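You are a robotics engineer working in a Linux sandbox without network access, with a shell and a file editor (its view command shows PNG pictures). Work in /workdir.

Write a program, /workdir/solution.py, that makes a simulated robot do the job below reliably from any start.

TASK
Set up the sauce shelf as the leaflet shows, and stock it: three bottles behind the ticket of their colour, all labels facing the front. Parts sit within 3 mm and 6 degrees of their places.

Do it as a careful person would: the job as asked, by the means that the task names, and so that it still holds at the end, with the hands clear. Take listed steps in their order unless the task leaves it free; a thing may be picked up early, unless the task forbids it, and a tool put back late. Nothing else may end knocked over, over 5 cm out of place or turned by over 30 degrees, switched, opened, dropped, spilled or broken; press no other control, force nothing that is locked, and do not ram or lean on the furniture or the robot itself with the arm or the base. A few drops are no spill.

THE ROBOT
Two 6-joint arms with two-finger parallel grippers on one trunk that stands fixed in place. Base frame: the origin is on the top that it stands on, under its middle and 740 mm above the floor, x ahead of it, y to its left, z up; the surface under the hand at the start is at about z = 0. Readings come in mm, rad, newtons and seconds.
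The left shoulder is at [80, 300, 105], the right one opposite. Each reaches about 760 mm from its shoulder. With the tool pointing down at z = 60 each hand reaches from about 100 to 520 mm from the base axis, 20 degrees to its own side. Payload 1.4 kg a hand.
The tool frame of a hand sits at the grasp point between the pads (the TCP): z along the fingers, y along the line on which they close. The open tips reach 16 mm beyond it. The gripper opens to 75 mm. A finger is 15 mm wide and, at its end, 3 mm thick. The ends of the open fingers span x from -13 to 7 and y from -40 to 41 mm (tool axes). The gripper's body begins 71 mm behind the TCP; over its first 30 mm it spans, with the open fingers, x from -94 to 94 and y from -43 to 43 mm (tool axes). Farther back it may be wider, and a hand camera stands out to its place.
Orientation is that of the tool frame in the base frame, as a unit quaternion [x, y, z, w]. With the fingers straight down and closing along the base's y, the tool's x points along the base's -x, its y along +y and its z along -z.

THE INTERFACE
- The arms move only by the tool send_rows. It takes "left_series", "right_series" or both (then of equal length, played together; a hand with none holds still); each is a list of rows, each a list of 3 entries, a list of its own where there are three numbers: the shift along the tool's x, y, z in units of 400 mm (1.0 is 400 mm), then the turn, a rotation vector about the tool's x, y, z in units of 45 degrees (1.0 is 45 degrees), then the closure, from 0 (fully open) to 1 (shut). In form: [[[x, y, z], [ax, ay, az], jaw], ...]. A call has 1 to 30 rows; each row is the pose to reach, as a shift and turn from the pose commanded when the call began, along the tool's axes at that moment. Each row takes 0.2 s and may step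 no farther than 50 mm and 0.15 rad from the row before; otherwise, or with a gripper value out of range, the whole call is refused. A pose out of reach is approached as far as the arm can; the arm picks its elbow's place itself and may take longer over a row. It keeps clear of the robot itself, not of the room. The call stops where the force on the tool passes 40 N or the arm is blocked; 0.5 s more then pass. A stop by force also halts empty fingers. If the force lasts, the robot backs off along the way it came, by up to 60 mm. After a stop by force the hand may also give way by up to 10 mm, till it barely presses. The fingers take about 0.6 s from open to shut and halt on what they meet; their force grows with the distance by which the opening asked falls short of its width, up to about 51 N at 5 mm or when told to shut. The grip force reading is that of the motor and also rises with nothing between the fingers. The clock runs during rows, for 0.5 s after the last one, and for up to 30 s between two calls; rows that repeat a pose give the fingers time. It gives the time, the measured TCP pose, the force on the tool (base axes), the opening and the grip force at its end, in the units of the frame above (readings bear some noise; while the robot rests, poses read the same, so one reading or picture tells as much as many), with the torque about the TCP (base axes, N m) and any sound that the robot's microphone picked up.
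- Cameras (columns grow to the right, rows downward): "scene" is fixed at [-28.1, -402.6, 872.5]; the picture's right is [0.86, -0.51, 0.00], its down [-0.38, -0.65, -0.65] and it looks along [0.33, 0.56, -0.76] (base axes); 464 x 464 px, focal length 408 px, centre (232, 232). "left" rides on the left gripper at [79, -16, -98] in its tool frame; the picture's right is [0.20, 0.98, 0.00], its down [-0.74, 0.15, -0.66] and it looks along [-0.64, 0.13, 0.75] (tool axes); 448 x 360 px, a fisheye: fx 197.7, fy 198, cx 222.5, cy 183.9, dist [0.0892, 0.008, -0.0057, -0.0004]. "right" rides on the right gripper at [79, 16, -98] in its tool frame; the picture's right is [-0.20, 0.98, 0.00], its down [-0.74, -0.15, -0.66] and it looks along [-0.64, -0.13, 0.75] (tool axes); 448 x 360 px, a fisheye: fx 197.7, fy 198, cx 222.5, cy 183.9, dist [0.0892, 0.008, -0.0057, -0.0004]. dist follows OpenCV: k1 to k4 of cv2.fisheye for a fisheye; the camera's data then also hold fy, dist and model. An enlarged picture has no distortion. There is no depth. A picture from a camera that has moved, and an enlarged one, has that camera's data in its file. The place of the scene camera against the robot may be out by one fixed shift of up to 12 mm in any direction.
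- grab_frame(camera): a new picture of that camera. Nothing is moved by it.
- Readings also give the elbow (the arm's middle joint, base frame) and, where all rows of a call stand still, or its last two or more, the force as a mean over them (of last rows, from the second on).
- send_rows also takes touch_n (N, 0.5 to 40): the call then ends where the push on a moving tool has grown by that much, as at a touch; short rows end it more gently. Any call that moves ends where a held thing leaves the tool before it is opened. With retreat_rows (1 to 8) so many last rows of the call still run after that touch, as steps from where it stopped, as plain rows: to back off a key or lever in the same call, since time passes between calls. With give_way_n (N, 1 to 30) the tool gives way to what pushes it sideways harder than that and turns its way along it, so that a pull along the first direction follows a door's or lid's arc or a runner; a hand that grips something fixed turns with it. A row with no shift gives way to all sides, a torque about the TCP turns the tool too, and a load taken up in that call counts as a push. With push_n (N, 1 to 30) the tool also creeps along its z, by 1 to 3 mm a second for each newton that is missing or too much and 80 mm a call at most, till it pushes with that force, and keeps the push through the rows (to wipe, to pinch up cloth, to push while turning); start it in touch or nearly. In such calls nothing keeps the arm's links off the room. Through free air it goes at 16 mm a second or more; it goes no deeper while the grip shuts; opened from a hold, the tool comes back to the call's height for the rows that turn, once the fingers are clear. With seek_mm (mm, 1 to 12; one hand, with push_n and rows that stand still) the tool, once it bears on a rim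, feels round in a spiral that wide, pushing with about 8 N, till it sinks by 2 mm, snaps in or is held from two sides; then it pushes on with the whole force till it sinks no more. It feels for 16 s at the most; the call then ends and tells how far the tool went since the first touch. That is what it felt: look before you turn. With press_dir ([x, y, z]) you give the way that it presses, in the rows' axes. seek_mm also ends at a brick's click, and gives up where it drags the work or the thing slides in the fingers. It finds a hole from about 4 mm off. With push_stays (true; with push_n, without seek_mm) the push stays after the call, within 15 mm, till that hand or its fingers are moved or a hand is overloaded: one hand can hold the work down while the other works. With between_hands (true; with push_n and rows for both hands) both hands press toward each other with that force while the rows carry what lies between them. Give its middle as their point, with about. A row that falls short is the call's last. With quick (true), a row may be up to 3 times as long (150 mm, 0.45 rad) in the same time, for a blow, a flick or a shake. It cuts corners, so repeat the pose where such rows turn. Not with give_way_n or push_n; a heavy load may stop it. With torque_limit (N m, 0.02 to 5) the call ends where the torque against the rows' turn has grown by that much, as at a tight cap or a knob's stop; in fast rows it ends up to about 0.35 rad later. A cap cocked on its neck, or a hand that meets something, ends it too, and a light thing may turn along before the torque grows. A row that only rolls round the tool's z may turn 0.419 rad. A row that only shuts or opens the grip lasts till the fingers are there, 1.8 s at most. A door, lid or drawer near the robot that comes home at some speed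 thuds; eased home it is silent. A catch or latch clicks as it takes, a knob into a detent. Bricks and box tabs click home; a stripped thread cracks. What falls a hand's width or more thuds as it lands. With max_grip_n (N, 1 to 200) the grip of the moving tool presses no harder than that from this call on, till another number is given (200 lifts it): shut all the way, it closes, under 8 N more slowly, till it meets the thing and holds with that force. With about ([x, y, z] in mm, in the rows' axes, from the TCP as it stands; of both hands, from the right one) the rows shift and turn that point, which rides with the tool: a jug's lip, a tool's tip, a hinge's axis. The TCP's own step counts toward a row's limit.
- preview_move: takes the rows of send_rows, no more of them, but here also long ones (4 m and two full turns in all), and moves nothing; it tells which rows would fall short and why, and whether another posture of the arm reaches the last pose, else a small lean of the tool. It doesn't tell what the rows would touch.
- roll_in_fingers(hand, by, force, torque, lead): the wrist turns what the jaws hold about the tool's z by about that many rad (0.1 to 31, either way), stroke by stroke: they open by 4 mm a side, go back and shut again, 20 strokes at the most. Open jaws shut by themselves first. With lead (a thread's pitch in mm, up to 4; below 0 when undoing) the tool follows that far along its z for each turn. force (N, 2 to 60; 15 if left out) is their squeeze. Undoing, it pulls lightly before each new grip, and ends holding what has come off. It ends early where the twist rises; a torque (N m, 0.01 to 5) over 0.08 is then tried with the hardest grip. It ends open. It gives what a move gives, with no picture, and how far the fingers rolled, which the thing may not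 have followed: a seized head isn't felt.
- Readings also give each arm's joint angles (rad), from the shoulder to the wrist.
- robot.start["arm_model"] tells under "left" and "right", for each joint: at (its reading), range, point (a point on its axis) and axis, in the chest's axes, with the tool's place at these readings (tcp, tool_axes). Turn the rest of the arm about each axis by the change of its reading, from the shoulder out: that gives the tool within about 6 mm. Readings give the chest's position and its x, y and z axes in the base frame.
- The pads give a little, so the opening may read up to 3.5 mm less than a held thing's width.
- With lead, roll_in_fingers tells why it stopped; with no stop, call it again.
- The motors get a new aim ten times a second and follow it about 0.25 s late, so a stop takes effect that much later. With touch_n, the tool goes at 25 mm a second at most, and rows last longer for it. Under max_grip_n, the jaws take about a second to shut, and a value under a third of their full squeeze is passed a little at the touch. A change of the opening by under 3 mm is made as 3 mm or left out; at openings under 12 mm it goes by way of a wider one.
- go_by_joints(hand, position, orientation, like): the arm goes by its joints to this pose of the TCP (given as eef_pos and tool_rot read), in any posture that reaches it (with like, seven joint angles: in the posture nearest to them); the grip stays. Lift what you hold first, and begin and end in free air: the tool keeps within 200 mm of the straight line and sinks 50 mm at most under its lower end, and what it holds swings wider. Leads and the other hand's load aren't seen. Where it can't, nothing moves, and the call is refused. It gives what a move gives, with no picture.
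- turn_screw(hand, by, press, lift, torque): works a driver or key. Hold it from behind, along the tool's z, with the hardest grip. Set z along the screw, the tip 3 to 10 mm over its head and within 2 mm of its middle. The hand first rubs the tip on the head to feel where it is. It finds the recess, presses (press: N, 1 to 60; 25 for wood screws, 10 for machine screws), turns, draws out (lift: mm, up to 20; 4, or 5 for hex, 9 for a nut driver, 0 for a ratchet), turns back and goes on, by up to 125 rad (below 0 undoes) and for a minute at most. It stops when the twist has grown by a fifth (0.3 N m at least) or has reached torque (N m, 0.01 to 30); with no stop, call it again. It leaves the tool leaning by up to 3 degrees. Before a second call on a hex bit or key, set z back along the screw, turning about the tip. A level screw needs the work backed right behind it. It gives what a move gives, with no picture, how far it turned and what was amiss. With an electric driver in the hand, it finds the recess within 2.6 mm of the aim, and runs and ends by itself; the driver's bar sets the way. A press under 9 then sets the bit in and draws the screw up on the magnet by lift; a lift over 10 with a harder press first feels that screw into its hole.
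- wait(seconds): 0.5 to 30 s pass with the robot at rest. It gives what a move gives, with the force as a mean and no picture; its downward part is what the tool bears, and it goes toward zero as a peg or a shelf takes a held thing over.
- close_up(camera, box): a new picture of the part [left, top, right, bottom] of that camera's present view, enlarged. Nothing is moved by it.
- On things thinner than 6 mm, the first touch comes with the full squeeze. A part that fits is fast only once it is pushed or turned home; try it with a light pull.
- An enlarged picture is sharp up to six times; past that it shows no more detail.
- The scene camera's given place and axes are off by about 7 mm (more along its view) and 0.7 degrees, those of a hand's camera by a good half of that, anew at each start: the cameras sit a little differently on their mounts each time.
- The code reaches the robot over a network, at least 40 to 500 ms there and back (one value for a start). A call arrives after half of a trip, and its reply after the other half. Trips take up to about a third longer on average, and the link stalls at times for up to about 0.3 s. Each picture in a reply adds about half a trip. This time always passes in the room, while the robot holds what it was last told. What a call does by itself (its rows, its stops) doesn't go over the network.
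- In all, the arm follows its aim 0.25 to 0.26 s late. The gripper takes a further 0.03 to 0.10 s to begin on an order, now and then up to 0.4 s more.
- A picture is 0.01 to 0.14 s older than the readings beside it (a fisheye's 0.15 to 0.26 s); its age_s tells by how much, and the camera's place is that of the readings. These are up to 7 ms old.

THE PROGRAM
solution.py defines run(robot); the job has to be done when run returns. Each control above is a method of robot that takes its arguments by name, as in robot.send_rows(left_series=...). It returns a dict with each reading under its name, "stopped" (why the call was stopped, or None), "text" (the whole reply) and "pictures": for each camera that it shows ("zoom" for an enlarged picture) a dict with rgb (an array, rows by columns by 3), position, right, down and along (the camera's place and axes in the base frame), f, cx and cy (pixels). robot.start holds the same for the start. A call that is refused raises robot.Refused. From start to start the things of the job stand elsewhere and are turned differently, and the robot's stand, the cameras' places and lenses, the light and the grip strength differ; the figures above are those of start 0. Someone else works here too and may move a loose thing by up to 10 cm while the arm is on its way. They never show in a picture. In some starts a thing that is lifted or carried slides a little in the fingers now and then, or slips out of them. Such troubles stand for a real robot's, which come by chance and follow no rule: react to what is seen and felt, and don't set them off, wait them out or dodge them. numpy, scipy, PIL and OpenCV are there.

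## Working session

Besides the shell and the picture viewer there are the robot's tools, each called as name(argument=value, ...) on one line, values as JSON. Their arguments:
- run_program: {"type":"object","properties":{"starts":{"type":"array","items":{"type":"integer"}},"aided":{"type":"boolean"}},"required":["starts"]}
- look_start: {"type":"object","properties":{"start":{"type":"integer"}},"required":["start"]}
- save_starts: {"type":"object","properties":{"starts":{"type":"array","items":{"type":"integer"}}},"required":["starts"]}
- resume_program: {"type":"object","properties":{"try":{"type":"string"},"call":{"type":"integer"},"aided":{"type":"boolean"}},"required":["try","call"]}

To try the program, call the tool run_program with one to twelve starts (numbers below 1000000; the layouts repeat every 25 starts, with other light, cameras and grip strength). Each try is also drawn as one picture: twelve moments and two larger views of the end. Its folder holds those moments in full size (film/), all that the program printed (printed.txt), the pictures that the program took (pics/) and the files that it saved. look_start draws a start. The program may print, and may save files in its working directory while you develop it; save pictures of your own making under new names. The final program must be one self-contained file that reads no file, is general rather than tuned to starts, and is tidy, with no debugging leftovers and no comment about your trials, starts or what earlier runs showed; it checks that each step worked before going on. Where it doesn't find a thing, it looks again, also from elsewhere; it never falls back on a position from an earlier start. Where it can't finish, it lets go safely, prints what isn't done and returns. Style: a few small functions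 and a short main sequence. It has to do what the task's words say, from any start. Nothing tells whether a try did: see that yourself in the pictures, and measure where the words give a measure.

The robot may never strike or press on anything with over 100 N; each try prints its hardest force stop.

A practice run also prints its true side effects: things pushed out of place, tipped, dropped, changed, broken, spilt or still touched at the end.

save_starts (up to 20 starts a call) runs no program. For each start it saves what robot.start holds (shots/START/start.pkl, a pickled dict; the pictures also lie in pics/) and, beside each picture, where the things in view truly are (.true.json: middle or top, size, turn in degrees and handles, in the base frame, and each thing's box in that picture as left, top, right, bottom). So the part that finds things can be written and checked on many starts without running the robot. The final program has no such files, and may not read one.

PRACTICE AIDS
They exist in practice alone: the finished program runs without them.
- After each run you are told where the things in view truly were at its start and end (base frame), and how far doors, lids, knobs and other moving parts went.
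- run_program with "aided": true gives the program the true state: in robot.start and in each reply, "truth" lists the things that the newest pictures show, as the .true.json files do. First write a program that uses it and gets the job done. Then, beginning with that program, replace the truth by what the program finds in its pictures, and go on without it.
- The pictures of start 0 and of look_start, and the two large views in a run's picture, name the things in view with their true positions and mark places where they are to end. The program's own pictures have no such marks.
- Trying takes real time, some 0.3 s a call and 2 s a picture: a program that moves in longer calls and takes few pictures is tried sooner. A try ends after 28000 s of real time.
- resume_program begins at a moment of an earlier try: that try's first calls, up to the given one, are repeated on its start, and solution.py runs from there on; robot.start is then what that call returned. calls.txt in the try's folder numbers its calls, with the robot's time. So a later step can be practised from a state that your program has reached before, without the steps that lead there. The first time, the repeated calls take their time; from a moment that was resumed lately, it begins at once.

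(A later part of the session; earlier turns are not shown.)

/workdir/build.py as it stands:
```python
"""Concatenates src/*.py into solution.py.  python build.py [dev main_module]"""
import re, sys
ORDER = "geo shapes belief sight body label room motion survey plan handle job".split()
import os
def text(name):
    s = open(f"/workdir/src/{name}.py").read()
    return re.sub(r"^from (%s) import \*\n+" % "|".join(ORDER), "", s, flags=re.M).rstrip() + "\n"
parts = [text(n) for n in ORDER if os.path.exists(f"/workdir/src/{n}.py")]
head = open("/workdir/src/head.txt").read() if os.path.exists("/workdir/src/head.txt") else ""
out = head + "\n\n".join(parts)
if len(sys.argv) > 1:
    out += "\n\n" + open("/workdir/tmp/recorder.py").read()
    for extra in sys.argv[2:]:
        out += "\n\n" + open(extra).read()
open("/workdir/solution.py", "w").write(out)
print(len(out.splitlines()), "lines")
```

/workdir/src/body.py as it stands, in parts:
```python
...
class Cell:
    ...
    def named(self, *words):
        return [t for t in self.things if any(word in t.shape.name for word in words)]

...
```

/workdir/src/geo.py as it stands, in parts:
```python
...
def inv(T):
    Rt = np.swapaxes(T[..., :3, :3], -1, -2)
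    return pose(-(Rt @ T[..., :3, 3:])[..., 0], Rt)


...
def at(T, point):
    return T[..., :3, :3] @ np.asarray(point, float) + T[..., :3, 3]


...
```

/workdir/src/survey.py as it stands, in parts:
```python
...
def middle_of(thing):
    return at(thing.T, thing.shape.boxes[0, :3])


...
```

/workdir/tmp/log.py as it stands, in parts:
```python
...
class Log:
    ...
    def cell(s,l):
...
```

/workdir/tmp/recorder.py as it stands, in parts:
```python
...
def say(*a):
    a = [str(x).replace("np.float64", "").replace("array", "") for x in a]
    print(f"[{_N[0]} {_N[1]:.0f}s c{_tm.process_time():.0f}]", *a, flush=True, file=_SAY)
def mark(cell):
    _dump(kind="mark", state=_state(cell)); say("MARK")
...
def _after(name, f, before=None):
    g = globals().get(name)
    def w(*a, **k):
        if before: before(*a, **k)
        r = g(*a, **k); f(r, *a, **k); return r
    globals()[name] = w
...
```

```bash
cd /workdir && cat >> tmp/recorder.py <<'EOF'
_after("straighten", lambda r, cell, n: say("STRAIGHT", at(inv(cell.deck.T), middle_of(cell.named("header")[0])).round(1)), lambda cell, n: mark(cell))
EOF
cd tmp && (timeout 550 python mock.py 0 > m0.txt 2>&1 &  timeout 550 python mock.py 3 > m1.txt 2>&1; wait); cat m0.txt m1.txt
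```

```text
The shelf is set up and stocked.
0 D.99Ll20x0.99 D.99Ll10x0.99 D.99Ll10x0.99 D.99Ll10x0.99 B.71Ll10x-29z95.71 H.85Ll40x-31>Rl70x31.77 H.00Rl70x30.77 F.99Ll20x0.99 T.96Ll-0x0.70 T.96Ll-0x0.70 T.95Ll10x0.66 B.93Ll45.93 B.92Ll50.92 B.88Ll30>Ll45.93 B.93Ll45.93 B.93Rl45.93 B.87Ll35.97 B.81Ll50.92 B.85Rl40.55 B.63Ll35.44 B.88Rl60>Ll40.57 B.89Ll30.59 calls 305 rows 2333 pics 156 [40.2   0.13] 91s
Setback: no free way for the left arm
Setback: no way was found to bring the yellow bottle to its place
The shelf is set up and stocked.
3 D.99Ll20x0.99 D.99Ll10x0.99 D.99Ll20x0.99 D.99Ll10x0.99 B.96Ll30x0z120.96 H.94Ll40x0>Rl80x61.63 H.00Rl80x61.63 F.99Ll20x0.99 T.35Ll-0E.46 T.32Ll-10E.41 T.99Rl20x0>Ll-10E.41 T.32Ll-10E.41 B.98Rl30>Ll50.92 B.92Ll50.92 B.00Ll50>Ll50.79 B.88Ll60.87 B.98Rl30>Ll50.88 B.88Ll60.88 B.92Ll50.67 B.96Ll30.98 B.89Ll30.98 B.95Ll35.76 B.95Rl40>Ll35.58 B.97Ll35.58 B.95Rl40>Ll30.59 B.98Ll30.59 B.85Ll35>Ll45.55 B.97Ll35.58 calls 383 rows 3229 pics 178 [45.14  0.14] 246s
```

```bash
cd /workdir && cat src/survey.py
```

```text
from motion import *

ALL_YAWS = rad(np.arange(0, 360, 5))


def fixed(*boxes):
    return np.eye(4), np.array(boxes)


def corners_of(thing):
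    return carry(thing.T, outline(thing.shape))


def middle_of(thing):
    return at(thing.T, thing.shape.boxes[0, :3])


def nearest_arm(cell, point):
    """The nearest arm whose hand is empty."""
    return min(cell.arms.values(), key=lambda arm: (arm.held is not None, norm(point - BASE[arm.side])))


def taken_by(cell, margin, but=None):
    """A test of which points of the bench lie near the robot, the leaflet or a known thing."""
    solids = [(t.T, t.shape.boxes) for t in cell.things if t.parent is None and t is not but] + [cell.bounds["leaflet"]]

    def taken(points):
        near = [distances(points + [0, 0, 10], *solid) < margin for solid in solids]
        return np.any(near + [norm(points - base) < 80 for base in BASE.values()] + [points[:, 0] < 70], 0)
    return taken


def sweep(cell):
    """Pans both raised arms over the bench; returns the pictures."""
    pictures = []
    for arm in (cell.arms["right"], cell.arms["left"]):
        follow(cell, cell.other(arm), [PARKED[cell.other(arm).side]])
        for share in (-0.9, -0.2, 0.4, 1.0):
            follow(cell, arm, [PARKED[arm.side] * [share, 1, 1, 1, 1, 1]])
            pictures.append(cell.snap(arm.side))
            if arm.side == "left" and share in (-0.9, 1.0):
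                pictures.append(cell.snap("scene"))
    return pictures


def redraw(cell, pictures):
    """Brings the places that pictures were taken from up to date with the belief."""
    for picture in pictures:
        arm = picture.camera.parent
        hand = arm.fk(picture.read + cell.belief.x[arm.offset]) if arm else np.eye(4)
        picture.T = hand @ picture.camera.on_parent


def best_turn(cell, picture, thing, T, turns, sigma):
    """Tries the thing at T in several turns, and takes the one whose edges fit the picture."""
    shares = []
    for yaw in turns:
        thing.put(None, T @ flat(0, 0, yaw), sigma)
        match = cell.match(picture, thing, whole=True)
        shares.append(match.share * (match.count > 40))
    thing.put(None, T @ flat(0, 0, turns[np.argmax(shares)]), sigma)
    return cell.locate(picture, thing, whole=True)


def find_block(cell, pictures, thing, turns, sigma, middle=(300, 150), span=560, yaws=ALL_YAWS):
    """Finds the deck, the rack or the ticket holder by its colours, and makes sure by a close look."""
    for _, T in likely_places(pictures, cell.spots_of(thing), middle, span, yaws, 6, 3, 90, taken_by(cell, 12, thing)):
        thing.put(None, T, sigma)
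        arm = nearest_arm(cell, T[:3, 3])
        for distance in (260, 320):
            if look_from(cell, arm, middle_of(thing), distance):
                pictures.append(cell.snap(arm.side))
                if best_turn(cell, pictures[-1], thing, T, turns, sigma):
                    return
    raise Setback(f"the {thing.shape.name} was not found")


def calibrate(cell, arm, pictures, things):
    """Learns the arm's joint errors and camera mount from views of the deck with the wrist bent each way."""
    for wrist in ((0.0, 0.0), (0.5, 1.2), (-0.5, 1.2), (-0.5, -1.2), (0.5, -1.2), (0.0, 0.0)):
        if look_from(cell, arm, middle_of(cell.deck), 280, lambda Q, rays: -rays[:, 2] - abs(Q[:, 4:] - wrist).sum(1)):
            pictures.append(cell.snap(arm.side))
            for thing in things:
                cell.locate(pictures[-1], thing, whole=True, count=100)


def find_leaflet(cell, pictures):
    """Finds the leaflet, which tells where the room ends."""
    middle = cell.deck.T[:2, 3] + [200, 0]
    (_, T), = likely_places(pictures, LEAFLET.spots, middle, 200, rad(np.arange(-120, -59, 3)), 6)
    stand = LEAFLET.boxes + [0, -8, 0, 5, 0, 0, 0]
    beside = LEAFLET.boxes + [850, 0, 0, 280, 0, 0, 0]
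    cell.bounds["leaflet"] = T, stand
    cell.bounds["next leaflet"] = flat(max(T[0, 3], 530), T[1, 3], -np.pi / 2), beside
    cell.bounds["back wall"] = fixed(box((T[0, 3] + 160, -900, 0), (1400, 1400, 900)))


def find_side_wall(cell, pictures):
    """Finds where the bench ends beyond the rack."""
    least = at(cell.rack.T, (0, IN_RACK["board"], 0))[1] + 160
    points = np.array([[(x, least + y, 0) for y in range(-40, 200, 5)] for x in range(0, 500, 20)])
    views = [sample(p.colours()[BENCH] * p.clear, p.see(points)) > 0.5 for p in pictures if p.name == "left"]
    beyond = 5 * np.percentile(np.cumprod(views, 2).sum(2).max(0), 80) - 50
    cell.bounds["side wall"] = fixed(box((-600, least + max(beyond, 0), 0), (1400, 1400, 900)))


def away(cell, shape):
    """A thing that is yet to be found."""
    return cell.add(shape, None, flat(0, 0, 0, -900), np.zeros(6))


def find_fixtures(cell, pictures):
    cell.bounds["mast"] = fixed(box((-65, -50, 0), (50, 50, 700), 50))
    cell.bounds["unseen"] = fixed(box((170, -900, 0), (900, 900, 130)), box((60, -200, 0), (200, 220, 130)))
    cell.bounds["leaflet"] = fixed(box((500, -900, 0), (900, 900, 260)))
    cell.deck, cell.rack, cell.holder = (away(cell, shape) for shape in (DECK, RACK, HOLDER))
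    for y in IN_RACK["divider"]:
        cell.add(DIVIDER, cell.rack, flat(0, y, 0, RACK_TOP), SEATED)
    for shape, z in ((FENCE, RACK_TOP), (HEADER, 5.0), (BOARD, RACK_TOP)):
        cell.add(shape, cell.rack, flat(0, IN_RACK[shape.name], 0, z), SEATED)
    for x in IN_HOLDER:
        cell.add(ANY_TICKET, cell.holder, flat(x, 0, 0, HOLDER_TOP), SEATED)
    (_, T), = likely_places(pictures, cell.spots_of(cell.rack), (300, 200), 560, ALL_YAWS, 8)
    cell.rack.put(None, T, on_bench(15, 4))
    cell.bounds["side wall"] = fixed(box((-600, at(T, (0, IN_RACK["board"], 0))[1] + 165, 0), (1400, 1400, 900)))
    cell.bounds["rack"] = T, np.array([box((-110, 95, 0), (110, 125, 185))])
    find_block(cell, pictures, cell.deck, rad([0, 90, 180, 270]), spread((15, 15, 0), (0, 0, 4)))
    find_leaflet(cell, pictures)
    calibrate(cell, cell.arms["left"], pictures, [cell.deck])
    redraw(cell, pictures)
    find_block(cell, pictures, cell.rack, [0.0, np.pi], on_bench(10, 3))
    del cell.bounds["rack"]
    calibrate(cell, cell.arms["right"], pictures, [cell.deck, cell.rack])
    cell.locate(cell.snap("scene"), cell.deck)
    redraw(cell, pictures)
    find_leaflet(cell, pictures)
    find_side_wall(cell, pictures)
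    find_block(cell, pictures, cell.holder, [0.0], on_bench(6, 3))


def inspect(cell, picture, thing, whole=False, share=0.6):
    """Locates a thing in an enlarged part of the picture, which is returned if the thing is there."""
    zoom = cell.zoom(picture.name, np.vstack([corners_of(t) for t in (cell.family(thing) if whole else [thing])]))
    if not cell.locate(zoom, thing, whole, share=share):
        return None
    if is_round(thing.shape):
        read_label(cell, zoom, thing)
    picture.T = zoom.T
    return zoom


def colour_at(picture, thing, points):
    """Whether a thing is green, yellow or black at these points."""
    r, g, b = np.median(sample(picture.balanced(), picture.see(carry(thing.T, points))), 0) + 0.03
    return "yellow" if b < 0.6 * min(r, g) else "green" if r < 0.72 * g else "black"


def read_tickets(cell, pictures):
    """Finds out each ticket's colour, and turns its frame so that the print is on its front."""
    arm, across = nearest_arm(cell, middle_of(cell.holder)), cell.holder.T[:3, 1]
    band, face = TICKETS["green"].spots[:, :3], np.array(spots(0, 1, (-18, -10, -4, 6, 18), [0], (6, 14, 20)))[:, :3]
    for side in np.array([1, 1, -1, 1]) * np.sign(across[0]):
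        if not look_from(cell, arm, middle_of(cell.holder), 240, lambda Q, rays: 2 * side * rays @ across):
            continue
        pictures.append(cell.snap(arm.side))
        zoom, tickets = inspect(cell, pictures[-1], cell.holder, whole=True), cell.named("ticket")
        names = [colour_at(zoom, ticket, band) for ticket in tickets] if zoom else []
        if set(names) == set(TICKETS):
            for ticket, name in zip(tickets, names):
                colours = sample(zoom.balanced(), zoom.see(carry(ticket.T, face)))
                printed = np.ptp(np.percentile(np.log(colours[:, 2] / colours[:, 1].clip(0.02) + 0.1), (15, 85))) > 0.5
                turned = printed == (at(inv(ticket.T), zoom.T[:3, 3])[1] > 0)
                ticket.shape = TICKETS[name]
                ticket.put(cell.holder, ticket.local @ flat(0, 0, np.pi * turned), SEATED)
            return
    raise Setback("the tickets could not be told apart")


def in_sight(cell, point, eyes, thing):
    """From which of the eyes the other things leave a point of a thing in view."""
    others = [t for t in cell.things if t is not thing and norm(t.T[:2, 3] - point[:2]) < 260]
    return ~np.any([behind(eyes, point, t.T, t.shape.boxes, 5.0) for t in others] + [eyes[:, 2] < 0], 0)


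def confirm_bottle(cell, picture, bottle):
    """Keeps a bottle that may be there if a close look shows its cap, else forgets it."""
    zoom = inspect(cell, picture, bottle, share=0.68)
    twice = any(norm(other.T[:2, 3] - bottle.T[:2, 3]) < 48 for other in cell.named("bottle") if other is not bottle)
    if zoom and not twice:
        bottle.shape = BOTTLES[colour_at(zoom, bottle, BOTTLES["green"].spots[:9, :3])]
    else:
        cell.remove(bottle)


def well_seen(cell, picture, bottle):
    around = {t: inv(bottle.T) @ t.T for t in cell.things}
    C = inv(picture.T) @ bottle.T
    return norm(at(C, (0, 0, 110))) < 300 and len(edges_in_view(picture, [bottle], C, around)) > 56


def overlook(cell, pictures, aims):
    for aim in aims:
        arm = nearest_arm(cell, np.r_[aim, 0] - [0, 60, 0])
        if look_from(cell, arm, (*aim, 100), 230):
            pictures.append(cell.snap(arm.side))


def find_bottles(cell, pictures, middle, span):
    """Looks for the bottles that are missing, by their caps."""
    for attempt in range(4):
        redraw(cell, pictures)
        taken, maybe = taken_by(cell, 20), []
        for shape in BOTTLES.values():
            missing = 3 - len(cell.named(shape.name))
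            if missing > 0:
                places = likely_places(pictures, shape.spots, middle, span, [0.0], 3, missing + attempt // 2, 45, taken)
                maybe += [cell.add(shape, None, T, on_bench(6, 1)) for _, T in places]
        while maybe:
            first, side = max(maybe, key=lambda b: b.T[1, 3]), turn(2, (0, 1, -1, 0.5)[attempt])[:, 0]
            point = at(first.T, (0, 0, 90))
            arm = nearest_arm(cell, point - [0, 80, 0])
            look_from(cell, arm, point, 220, lambda Q, rays: rays @ side - 3 * abs(rays[:, 2] + 0.75))
            pictures.append(cell.snap(arm.side))
            for bottle in [b for b in maybe if b is first or well_seen(cell, pictures[-1], b)]:
                maybe.remove(bottle)
                confirm_bottle(cell, pictures[-1], bottle)


def search_bottles(cell, pictures):
    """Looks for bottles all over the bench beside the deck."""
    y = cell.deck.T[1, 3]
    overlook(cell, pictures, [(300, y - 180), (330, y - 330), (480, y - 280)])
    find_bottles(cell, pictures, (380, y - 150), 420)


def find_again(cell, thing):
    """Looks round where a thing stood on the bench and is no more."""
    was, pictures = thing.T, []
    overlook(cell, pictures, was[:2, 3] + [(0, 0), (40, 70), (40, -70)])
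    if is_round(thing.shape):
        cell.remove(thing)
        return find_bottles(cell, pictures, was[:2, 3], 180)
    try:
        find_block(cell, pictures, thing, [0.0], on_bench(8, 3), was[:2, 3], 160, yaw_of(was) + rad(np.arange(-45, 46, 3)))
    except Setback:
        thing.put(None, was, on_bench(4, 2))
        raise


def map_clutter(cell, pictures):
    """Marks what else stands on the bench, in place of the cover over all that was unseen."""
    xs, ys = np.arange(90, 700, 15.0), np.arange(-600, 780, 15.0)
    points, views, bare = np.array(list(itertools.product(xs, ys, [0.0]))), 0.0, 0.0
    for picture in pictures:
        eye, uv = picture.T[:3, 3], picture.see(points)
        seen = picture.shows(uv) * ramp(eye[2] / norm(eye - points), 0.35, 0.9)
        for thing in cell.things:
            seen[seen > 0] *= ~behind(points[seen > 0], eye, thing.T, thing.shape.boxes, 8.0)
        r, g, b = np.moveaxis(np.log(sample(picture.balanced(), uv) + 0.02), -1, 0)
        views, bare = views + seen, bare + seen * (abs(r - g + 0.28) < 0.2) * (abs(b - g + 0.195) < 0.155)
    clutter = np.where(views > 0.5, (bare < 0.45 * views) & ~taken_by(cell, 22)(points), ~taken_by(cell, 90)(points))
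    clutter = cv2.morphologyEx(np.uint8(clutter.reshape(len(xs), -1)), cv2.MORPH_OPEN, np.ones((3, 3)))
    runs = [(x, np.flatnonzero(np.diff(np.r_[0, row, 0])).reshape(-1, 2)) for x, row in zip(xs, clutter)]
    cell.bounds["unseen"] = fixed(box((800, 0, 0), (810, 10, 10)),
                                  *(box((x - 10, ys[a] - 10, 0), (x + 10, ys[b - 1] + 10, 110)) for x, ends in runs for a, b in ends))


def survey(cell):
    """Finds all that the job needs, and learns how the arms truly stand."""
    cell.things, pictures = [], sweep(cell)
    find_fixtures(cell, pictures)
    read_tickets(cell, pictures)
    search_bottles(cell, pictures)
    redraw(cell, pictures)
    map_clutter(cell, pictures)
```

```bash
cd /workdir && python build.py dev && cd tmp && (nohup nice -n 19 python mock.py 1 2 4 5 6 7 8 9 10 11 12 13 14 15 16 17 18 19 20 21 23 24 > m_all.txt 2>&1 &)
```

```text
2320 lines
```

run_program(starts=[16,17,21,24,3,7,4,9], aided=true)

```text
start 16: the program ran to its end; ended at 1147 s after 667 calls; force stops 0; side effects: none; picture: runs/024_start16/film.png
truly, at the start (base frame, mm): shelf deck middle [247.0, 144.0, 18.0], turned -95.0 degrees; lane divider middle [315.0, 300.0, 48.0], turned 2.0 degrees; lane divider middle [314.0, 334.0, 48.0], turned 2.0 degrees; lane divider middle [313.0, 368.0, 48.0], turned 2.0 degrees; lane divider middle [312.0, 402.0, 48.0], turned 2.0 degrees; front fence middle [311.0, 437.0, 45.0], turned 2.0 degrees; back board middle [309.0, 522.0, 94.0], turned 2.0 degrees; header sign middle [310.0, 478.0, 30.0], turned 2.0 degrees; price ticket middle [165.0, -174.0, 30.0], turned -94.0 degrees; mild sauce bottle middle [255.0, -125.0, 59.0], turned -55.0 degrees; mild sauce bottle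 middle [337.0, -43.0, 59.0], turned -140.0 degrees; mild sauce bottle middle [476.0, -218.0, 59.0], turned -107.0 degrees; price ticket middle [176.0, -18.0, 30.0], turned -94.0 degrees; medium sauce bottle middle [243.0, -221.0, 59.0], turned -101.0 degrees; medium sauce bottle middle [337.0, -125.0, 59.0], turned -30.0 degrees; medium sauce bottle middle [427.0, -23.0, 59.0], turned -164.0 degrees
truly, at the end (base frame, mm): shelf deck middle [247.0, 144.0, 18.0], turned -95.0 degrees; lane divider middle [262.0, 240.0, 53.0], turned -5.0 degrees; lane divider middle [257.0, 176.0, 53.0], turned -5.0 degrees; lane divider middle [251.0, 112.0, 53.0], turned -5.0 degrees; lane divider middle [246.0, 48.0, 53.0], turned -5.0 degrees; front fence middle [174.0, 150.0, 50.0], turned -95.0 degrees; back board middle [336.0, 137.0, 99.0], turned -95.0 degrees; header sign middle [336.0, 138.0, 197.0], turned -95.0 degrees; price ticket middle [160.0, 216.0, 47.0], turned -94.0 degrees; mild sauce bottle middle [261.0, 207.0, 95.0], turned -95.0 degrees; mild sauce bottle middle [314.0, 203.0, 95.0], turned -96.0 degrees; mild sauce bottle middle [209.0, 211.0, 95.0], turned -95.0 degrees; price ticket middle [154.0, 152.0, 47.0], turned -95.0 degrees; medium sauce bottle middle [204.0, 147.0, 95.0], turned -96.0 degrees; medium sauce bottle middle [257.0, 140.0, 95.0], turned -92.0 degrees; medium sauce bottle middle [308.0, 137.0, 95.0], turned -95.0 degrees
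The shelf is set up and stocked.

start 17: the program ran to its end; ended at 1202 s after 706 calls; force stops 0; side effects: none; picture: runs/024_start17/film.png
truly, at the start (base frame, mm): shelf deck middle [324.0, 193.0, 18.0], turned 20.0 degrees; lane divider middle [409.0, 379.0, 48.0], turned 8.0 degrees; lane divider middle [405.0, 413.0, 48.0], turned 8.0 degrees; lane divider middle [400.0, 446.0, 48.0], turned 8.0 degrees; lane divider middle [395.0, 480.0, 48.0], turned 8.0 degrees; front fence middle [391.0, 515.0, 45.0], turned 8.0 degrees; back board middle [379.0, 599.0, 94.0], turned 8.0 degrees; header sign middle [385.0, 555.0, 30.0], turned 8.0 degrees; price ticket middle [175.0, -153.0, 30.0], turned -95.0 degrees; mild sauce bottle middle [305.0, -75.0, 59.0], turned -55.0 degrees; mild sauce bottle middle [387.0, 7.0, 59.0], turned -140.0 degrees; mild sauce bottle middle [549.0, -108.0, 59.0], turned -79.0 degrees; price ticket middle [188.0, 2.0, 30.0], turned -95.0 degrees; medium sauce bottle middle [293.0, -164.0, 59.0], turned -101.0 degrees; medium sauce bottle middle [387.0, -75.0, 59.0], turned -30.0 degrees; medium sauce bottle middle [470.0, 3.0, 59.0], turned 172.0 degrees
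truly, at the end (base frame, mm): shelf deck middle [324.0, 193.0, 18.0], turned 20.0 degrees; lane divider middle [412.0, 233.0, 53.0], turned -70.0 degrees; lane divider middle [351.0, 211.0, 53.0], turned -70.0 degrees; lane divider middle [291.0, 189.0, 53.0], turned -70.0 degrees; lane divider middle [230.0, 168.0, 53.0], turned -71.0 degrees; front fence middle [349.0, 123.0, 50.0], turned 20.0 degrees; back board middle [293.0, 277.0, 99.0], turned 20.0 degrees; header sign middle [293.0, 275.0, 197.0], turned 20.0 degrees; price ticket middle [294.0, 84.0, 47.0], turned 20.0 degrees; mild sauce bottle middle [243.0, 228.0, 95.0], turned 20.0 degrees; mild sauce bottle middle [277.0, 131.0, 95.0], turned 18.0 degrees; mild sauce bottle middle [261.0, 182.0, 95.0], turned 18.0 degrees; price ticket middle [355.0, 106.0, 47.0], turned 19.0 degrees; medium sauce bottle middle [302.0, 251.0, 95.0], turned 17.0 degrees; medium sauce bottle middle [320.0, 204.0, 95.0], turned 19.0 degrees; medium sauce bottle middle [339.0, 151.0, 95.0], turned 18.0 degrees
The shelf is set up and stocked.

start 21: the program ran to its end; ended at 1363 s after 767 calls; force stops 0; side effects: none; picture: runs/024_start21/film.png
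truly, at the start (base frame, mm): shelf deck middle [322.0, 178.0, 18.0], turned -93.0 degrees; lane divider middle [304.0, 375.0, 48.0], turned -7.0 degrees; lane divider middle [308.0, 409.0, 48.0], turned -7.0 degrees; lane divider middle [312.0, 443.0, 48.0], turned -7.0 degrees; lane divider middle [317.0, 476.0, 48.0], turned -7.0 degrees; front fence middle [321.0, 511.0, 45.0], turned -7.0 degrees; back board middle [332.0, 595.0, 94.0], turned -7.0 degrees; header sign middle [327.0, 552.0, 30.0], turned -7.0 degrees; price ticket middle [142.0, -37.0, 30.0], turned -74.0 degrees; mild sauce bottle middle [305.0, -75.0, 59.0], turned -55.0 degrees; mild sauce bottle middle [387.0, 7.0, 59.0], turned -140.0 degrees; mild sauce bottle middle [591.0, -117.0, 59.0], turned -94.0 degrees; price ticket middle [100.0, 113.0, 30.0], turned -74.0 degrees; medium sauce bottle middle [304.0, -180.0, 59.0], turned -114.0 degrees; medium sauce bottle middle [387.0, -75.0, 59.0], turned -30.0 degrees; medium sauce bottle middle [475.0, 24.0, 59.0], turned -168.0 degrees
truly, at the end (base frame, mm): shelf deck middle [322.0, 178.0, 18.0], turned -93.0 degrees; lane divider middle [334.0, 274.0, 53.0], turned -4.0 degrees; lane divider middle [330.0, 210.0, 53.0], turned -4.0 degrees; lane divider middle [327.0, 146.0, 53.0], turned -3.0 degrees; lane divider middle [323.0, 82.0, 53.0], turned -3.0 degrees; front fence middle [248.0, 182.0, 50.0], turned -93.0 degrees; back board middle [411.0, 173.0, 99.0], turned -93.0 degrees; header sign middle [411.0, 172.0, 197.0], turned -93.0 degrees; price ticket middle [233.0, 248.0, 47.0], turned -93.0 degrees; mild sauce bottle middle [334.0, 240.0, 95.0], turned -93.0 degrees; mild sauce bottle middle [385.0, 238.0, 95.0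], turned -93.0 degrees; mild sauce bottle middle [283.0, 247.0, 95.0], turned -91.0 degrees; price ticket middle [229.0, 183.0, 47.0], turned -94.0 degrees; medium sauce bottle middle [382.0, 173.0, 95.0], turned -93.0 degrees; medium sauce bottle middle [331.0, 177.0, 95.0], turned -94.0 degrees; medium sauce bottle middle [278.0, 180.0, 95.0], turned -93.0 degrees
Setback: the header did not go in
The shelf is set up and stocked.

start 24: the program ran to its end; ended at 1322 s after 712 calls; force stops 0; side effects: none; picture: runs/024_start24/film.png
truly, at the start (base frame, mm): shelf deck middle [316.0, 196.0, 18.0], turned -81.0 degrees; lane divider middle [351.0, 390.0, 48.0], turned -7.0 degrees; lane divider middle [355.0, 424.0, 48.0], turned -7.0 degrees; lane divider middle [358.0, 458.0, 48.0], turned -7.0 degrees; lane divider middle [362.0, 491.0, 48.0], turned -7.0 degrees; front fence middle [366.0, 526.0, 45.0], turned -7.0 degrees; back board middle [376.0, 611.0, 94.0], turned -7.0 degrees; header sign middle [371.0, 567.0, 30.0], turned -7.0 degrees; price ticket middle [192.0, -158.0, 30.0], turned -62.0 degrees; mild sauce bottle middle [305.0, -75.0, 59.0], turned -55.0 degrees; mild sauce bottle middle [387.0, 7.0, 59.0], turned -140.0 degrees; mild sauce bottle middle [475.0, -200.0, 59.0], turned -111.0 degrees; price ticket middle [119.0, -20.0, 30.0], turned -62.0 degrees; medium sauce bottle middle [301.0, -169.0, 59.0], turned -149.0 degrees; medium sauce bottle middle [387.0, -75.0, 59.0], turned -30.0 degrees; medium sauce bottle middle [479.0, 17.0, 59.0], turned -165.0 degrees
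truly, at the end (base frame, mm): shelf deck middle [316.0, 196.0, 18.0], turned -81.0 degrees; lane divider middle [307.0, 293.0, 53.0], turned 9.0 degrees; lane divider middle [319.0, 229.0, 53.0], turned 9.0 degrees; lane divider middle [328.0, 166.0, 53.0], turned 9.0 degrees; lane divider middle [339.0, 103.0, 53.0], turned 9.0 degrees; front fence middle [244.0, 184.0, 50.0], turned -81.0 degrees; back board middle [404.0, 211.0, 99.0], turned -81.0 degrees; header sign middle [404.0, 211.0, 197.0], turned -80.0 degrees; price ticket middle [214.0, 244.0, 47.0], turned -81.0 degrees; mild sauce bottle middle [317.0, 260.0, 95.0], turned -81.0 degrees; mild sauce bottle middle [366.0, 270.0, 95.0], turned -80.0 degrees; mild sauce bottle middle [264.0, 253.0, 95.0], turned -80.0 degrees; price ticket middle [225.0, 181.0, 47.0], turned -80.0 degrees; medium sauce bottle middle [377.0, 203.0, 95.0], turned -80.0 degrees; medium sauce bottle middle [325.0, 195.0, 95.0], turned -82.0 degrees; medium sauce bottle middle [273.0, 191.0, 95.0], turned -82.0 degrees
Setback: the left arm stopped short (held back)
The shelf is set up and stocked.

start 3: the program ran to its end; ended at 4340 s after 1761 calls; force stops 0; side effects: none; picture: runs/024_start3/film.png
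truly, at the start (base frame, mm): shelf deck middle [377.0, 269.0, 18.0], turned -175.0 degrees; lane divider middle [283.0, 475.0, 48.0], turned 29.0 degrees; lane divider middle [266.0, 505.0, 48.0], turned 29.0 degrees; lane divider middle [250.0, 535.0, 48.0], turned 29.0 degrees; lane divider middle [234.0, 565.0, 48.0], turned 29.0 degrees; front fence middle [217.0, 595.0, 45.0], turned 29.0 degrees; back board middle [176.0, 670.0, 94.0], turned 29.0 degrees; header sign middle [197.0, 631.0, 30.0], turned 29.0 degrees; price ticket middle [219.0, -92.0, 30.0], turned -92.0 degrees; mild sauce bottle middle [305.0, 25.0, 59.0], turned -55.0 degrees; mild sauce bottle middle [387.0, 107.0, 59.0], turned -140.0 degrees; mild sauce bottle middle [462.0, -76.0, 59.0], turned -80.0 degrees; price ticket middle [225.0, 64.0, 30.0], turned -92.0 degrees; medium sauce bottle middle [297.0, -57.0, 59.0], turned -99.0 degrees; medium sauce bottle middle [387.0, 25.0, 59.0], turned -30.0 degrees; medium sauce bottle middle [469.0, 107.0, 59.0], turned -160.0 degrees
truly, at the end (base frame, mm): shelf deck middle [377.0, 269.0, 18.0], turned -175.0 degrees; lane divider middle [346.0, 258.0, 53.0], turned -86.0 degrees; lane divider middle [410.0, 264.0, 53.0], turned -86.0 degrees; lane divider middle [282.0, 253.0, 53.0], turned -86.0 degrees; lane divider middle [473.0, 269.0, 53.0], turned -86.0 degrees; front fence middle [371.0, 342.0, 50.0], turned 4.0 degrees; back board middle [384.0, 180.0, 99.0], turned 5.0 degrees; header sign middle [384.0, 180.0, 197.0], turned -175.0 degrees; price ticket middle [433.0, 366.0, 47.0], turned -176.0 degrees; mild sauce bottle middle [440.0, 262.0, 95.0], turned -174.0 degrees; mild sauce bottle middle [446.0, 212.0, 95.0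], turned -179.0 degrees; mild sauce bottle middle [439.0, 317.0, 95.0], turned -176.0 degrees; price ticket middle [370.0, 361.0, 47.0], turned -175.0 degrees; medium sauce bottle middle [315.0, 253.0, 95.0], turned 96.0 degrees; medium sauce bottle middle [379.0, 261.0, 95.0], turned -175.0 degrees; medium sauce bottle middle [383.0, 209.0, 95.0], turned -176.0 degrees
Setback: the black bottle is not where it was
Setback: the green bottle did not come down
Setback: the green bottle did not come down
Setback: the yellow bottle or its place has shifted
Setback: no way was found to bring the yellow bottle to its place
Setback: no way was found to bring the yellow bottle to its place
Setback: no way was found to bring the yellow bottle to its place
Setback: no way was found to bring the yellow bottle to its place
Setback: no way was found to bring the yellow bottle to its place
Setback: no way was found to bring the yellow bottle to its place
Setback: no way was found to bring the yellow bottle to its place
Given up: no way was found to bring the yellow bottle to its place
Not in place: yellow bottle

start 7: the program ran to its end; ended at 2391 s after 1257 calls; force stops 0; side effects: none; picture: runs/024_start7/film.png
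truly, at the start (base frame, mm): shelf deck middle [358.0, 380.0, 18.0], turned -90.0 degrees; lane divider middle [229.0, 532.0, 48.0], turned 5.0 degrees; lane divider middle [226.0, 566.0, 48.0], turned 5.0 degrees; lane divider middle [224.0, 600.0, 48.0], turned 5.0 degrees; lane divider middle [221.0, 634.0, 48.0], turned 5.0 degrees; front fence middle [218.0, 669.0, 45.0], turned 5.0 degrees; back board middle [211.0, 754.0, 94.0], turned 5.0 degrees; header sign middle [215.0, 710.0, 30.0], turned 5.0 degrees; price ticket middle [111.0, 64.0, 30.0], turned -98.0 degrees; mild sauce bottle middle [305.0, 118.0, 59.0], turned -59.0 degrees; mild sauce bottle middle [387.0, 207.0, 59.0], turned -140.0 degrees; mild sauce bottle middle [472.0, 20.0, 59.0], turned -77.0 degrees; medium sauce bottle middle [306.0, 14.0, 59.0], turned -101.0 degrees; medium sauce bottle middle [390.0, 126.0, 59.0], turned -25.0 degrees; medium sauce bottle middle [486.0, 201.0, 59.0], turned -168.0 degrees; price ticket middle [122.0, 142.0, 30.0], turned -98.0 degrees
truly, at the end (base frame, mm): shelf deck middle [358.0, 380.0, 18.0], turned -90.0 degrees; lane divider middle [365.0, 475.0, 53.0], turned 0.0 degrees; lane divider middle [365.0, 411.0, 53.0], turned 0.0 degrees; lane divider middle [366.0, 347.0, 53.0], turned 0.0 degrees; lane divider middle [366.0, 283.0, 53.0], turned 0.0 degrees; front fence middle [284.0, 379.0, 50.0], turned -90.0 degrees; back board middle [447.0, 380.0, 99.0], turned 90.0 degrees; header sign middle [447.0, 379.0, 197.0], turned -90.0 degrees; price ticket middle [265.0, 443.0, 47.0], turned -90.0 degrees; mild sauce bottle middle [367.0, 443.0, 95.0], turned -91.0 degrees; mild sauce bottle middle [419.0, 444.0, 95.0], turned -90.0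 degrees; mild sauce bottle middle [314.0, 442.0, 95.0], turned -90.0 degrees; price ticket middle [265.0, 380.0, 47.0], turned -90.0 degrees; medium sauce bottle middle [419.0, 379.0, 95.0], turned -91.0 degrees; medium sauce bottle middle [314.0, 380.0, 95.0], turned -90.0 degrees; medium sauce bottle middle [368.0, 379.0, 95.0], turned -92.0 degrees
Setback: the header did not go in
Setback: the header did not go in
Setback: the header did not go in
Setback: the fence did not go in
The shelf is set up and stocked.

start 4: the program ran to its end; ended at 1302 s after 666 calls; force stops 0; side effects: none; picture: runs/024_start4/film.png
truly, at the start (base frame, mm): shelf deck middle [355.0, 199.0, 18.0], turned -80.0 degrees; lane divider middle [349.0, 372.0, 48.0], turned 6.0 degrees; lane divider middle [345.0, 406.0, 48.0], turned 6.0 degrees; lane divider middle [341.0, 440.0, 48.0], turned 6.0 degrees; lane divider middle [338.0, 473.0, 48.0], turned 6.0 degrees; front fence middle [334.0, 508.0, 45.0], turned 6.0 degrees; back board middle [325.0, 593.0, 94.0], turned 6.0 degrees; header sign middle [329.0, 549.0, 30.0], turned 6.0 degrees; price ticket middle [122.0, -48.0, 30.0], turned -96.0 degrees; mild sauce bottle middle [305.0, -75.0, 59.0], turned -55.0 degrees; mild sauce bottle middle [387.0, 7.0, 59.0], turned -140.0 degrees; mild sauce bottle middle [566.0, -130.0, 59.0], turned -59.0 degrees; price ticket middle [138.0, 107.0, 30.0], turned -96.0 degrees; medium sauce bottle middle [306.0, -170.0, 59.0], turned -120.0 degrees; medium sauce bottle middle [387.0, -75.0, 59.0], turned -30.0 degrees; medium sauce bottle middle [473.0, 15.0, 59.0], turned -174.0 degrees
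truly, at the end (base frame, mm): shelf deck middle [355.0, 199.0, 18.0], turned -80.0 degrees; lane divider middle [346.0, 294.0, 53.0], turned 10.0 degrees; lane divider middle [357.0, 232.0, 53.0], turned 10.0 degrees; lane divider middle [368.0, 168.0, 53.0], turned 10.0 degrees; lane divider middle [379.0, 105.0, 53.0], turned 10.0 degrees; front fence middle [283.0, 186.0, 50.0], turned -80.0 degrees; back board middle [443.0, 214.0, 99.0], turned -80.0 degrees; header sign middle [443.0, 214.0, 197.0], turned -80.0 degrees; price ticket middle [253.0, 246.0, 47.0], turned -80.0 degrees; mild sauce bottle middle [353.0, 263.0, 95.0], turned -79.0 degrees; mild sauce bottle middle [405.0, 272.0, 95.0], turned -80.0 degrees; mild sauce bottle middle [303.0, 254.0, 95.0], turned -79.0 degrees; price ticket middle [264.0, 182.0, 47.0], turned -80.0 degrees; medium sauce bottle middle [416.0, 205.0, 95.0], turned -81.0 degrees; medium sauce bottle middle [312.0, 191.0, 95.0], turned -80.0 degrees; medium sauce bottle middle [364.0, 201.0, 95.0], turned -80.0 degrees
Setback: the left arm stopped short (held back)
The shelf is set up and stocked.

start 9: the program ran to its end; ended at 1614 s after 811 calls; force stops 0; side effects: none; picture: runs/024_start9/film.png
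truly, at the start (base frame, mm): shelf deck middle [295.0, 98.0, 18.0], turned -93.0 degrees; lane divider middle [277.0, 280.0, 48.0], turned -14.0 degrees; lane divider middle [285.0, 313.0, 48.0], turned -14.0 degrees; lane divider middle [293.0, 346.0, 48.0], turned -14.0 degrees; lane divider middle [302.0, 379.0, 48.0], turned -14.0 degrees; front fence middle [310.0, 413.0, 45.0], turned -14.0 degrees; back board middle [331.0, 496.0, 94.0], turned -14.0 degrees; header sign middle [320.0, 453.0, 30.0], turned -14.0 degrees; price ticket middle [113.0, -177.0, 30.0], turned -89.0 degrees; mild sauce bottle middle [305.0, -175.0, 59.0], turned -55.0 degrees; mild sauce bottle middle [387.0, -93.0, 59.0], turned -140.0 degrees; mild sauce bottle middle [522.0, -257.0, 59.0], turned -84.0 degrees; price ticket middle [110.0, -22.0, 30.0], turned -89.0 degrees; medium sauce bottle middle [300.0, -260.0, 59.0], turned -112.0 degrees; medium sauce bottle middle [387.0, -175.0, 59.0], turned -30.0 degrees; medium sauce bottle middle [476.0, -96.0, 59.0], turned -162.0 degrees
truly, at the end (base frame, mm): shelf deck middle [295.0, 98.0, 18.0], turned -93.0 degrees; lane divider middle [308.0, 193.0, 53.0], turned -3.0 degrees; lane divider middle [305.0, 130.0, 53.0], turned -3.0 degrees; lane divider middle [301.0, 66.0, 53.0], turned -3.0 degrees; lane divider middle [298.0, 2.0, 53.0], turned -3.0 degrees; front fence middle [222.0, 102.0, 50.0], turned -93.0 degrees; back board middle [384.0, 94.0, 99.0], turned -93.0 degrees; header sign middle [382.0, 94.0, 197.0], turned -93.0 degrees; price ticket middle [206.0, 166.0, 47.0], turned -93.0 degrees; mild sauce bottle middle [358.0, 160.0, 95.0], turned -93.0 degrees; mild sauce bottle middle [308.0, 163.0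, 95.0], turned -91.0 degrees; mild sauce bottle middle [256.0, 165.0, 95.0], turned -93.0 degrees; price ticket middle [203.0, 103.0, 47.0], turned -93.0 degrees; medium sauce bottle middle [354.0, 95.0, 95.0], turned -90.0 degrees; medium sauce bottle middle [305.0, 97.0, 95.0], turned -91.0 degrees; medium sauce bottle middle [253.0, 99.0, 95.0], turned -91.0 degrees
Setback: the deck is not where it was
Setback: the right arm stopped short (held back)
Setback: the black bottle or its place has shifted
Setback: the right arm stopped short (held back)
The shelf is set up and stocked.
```

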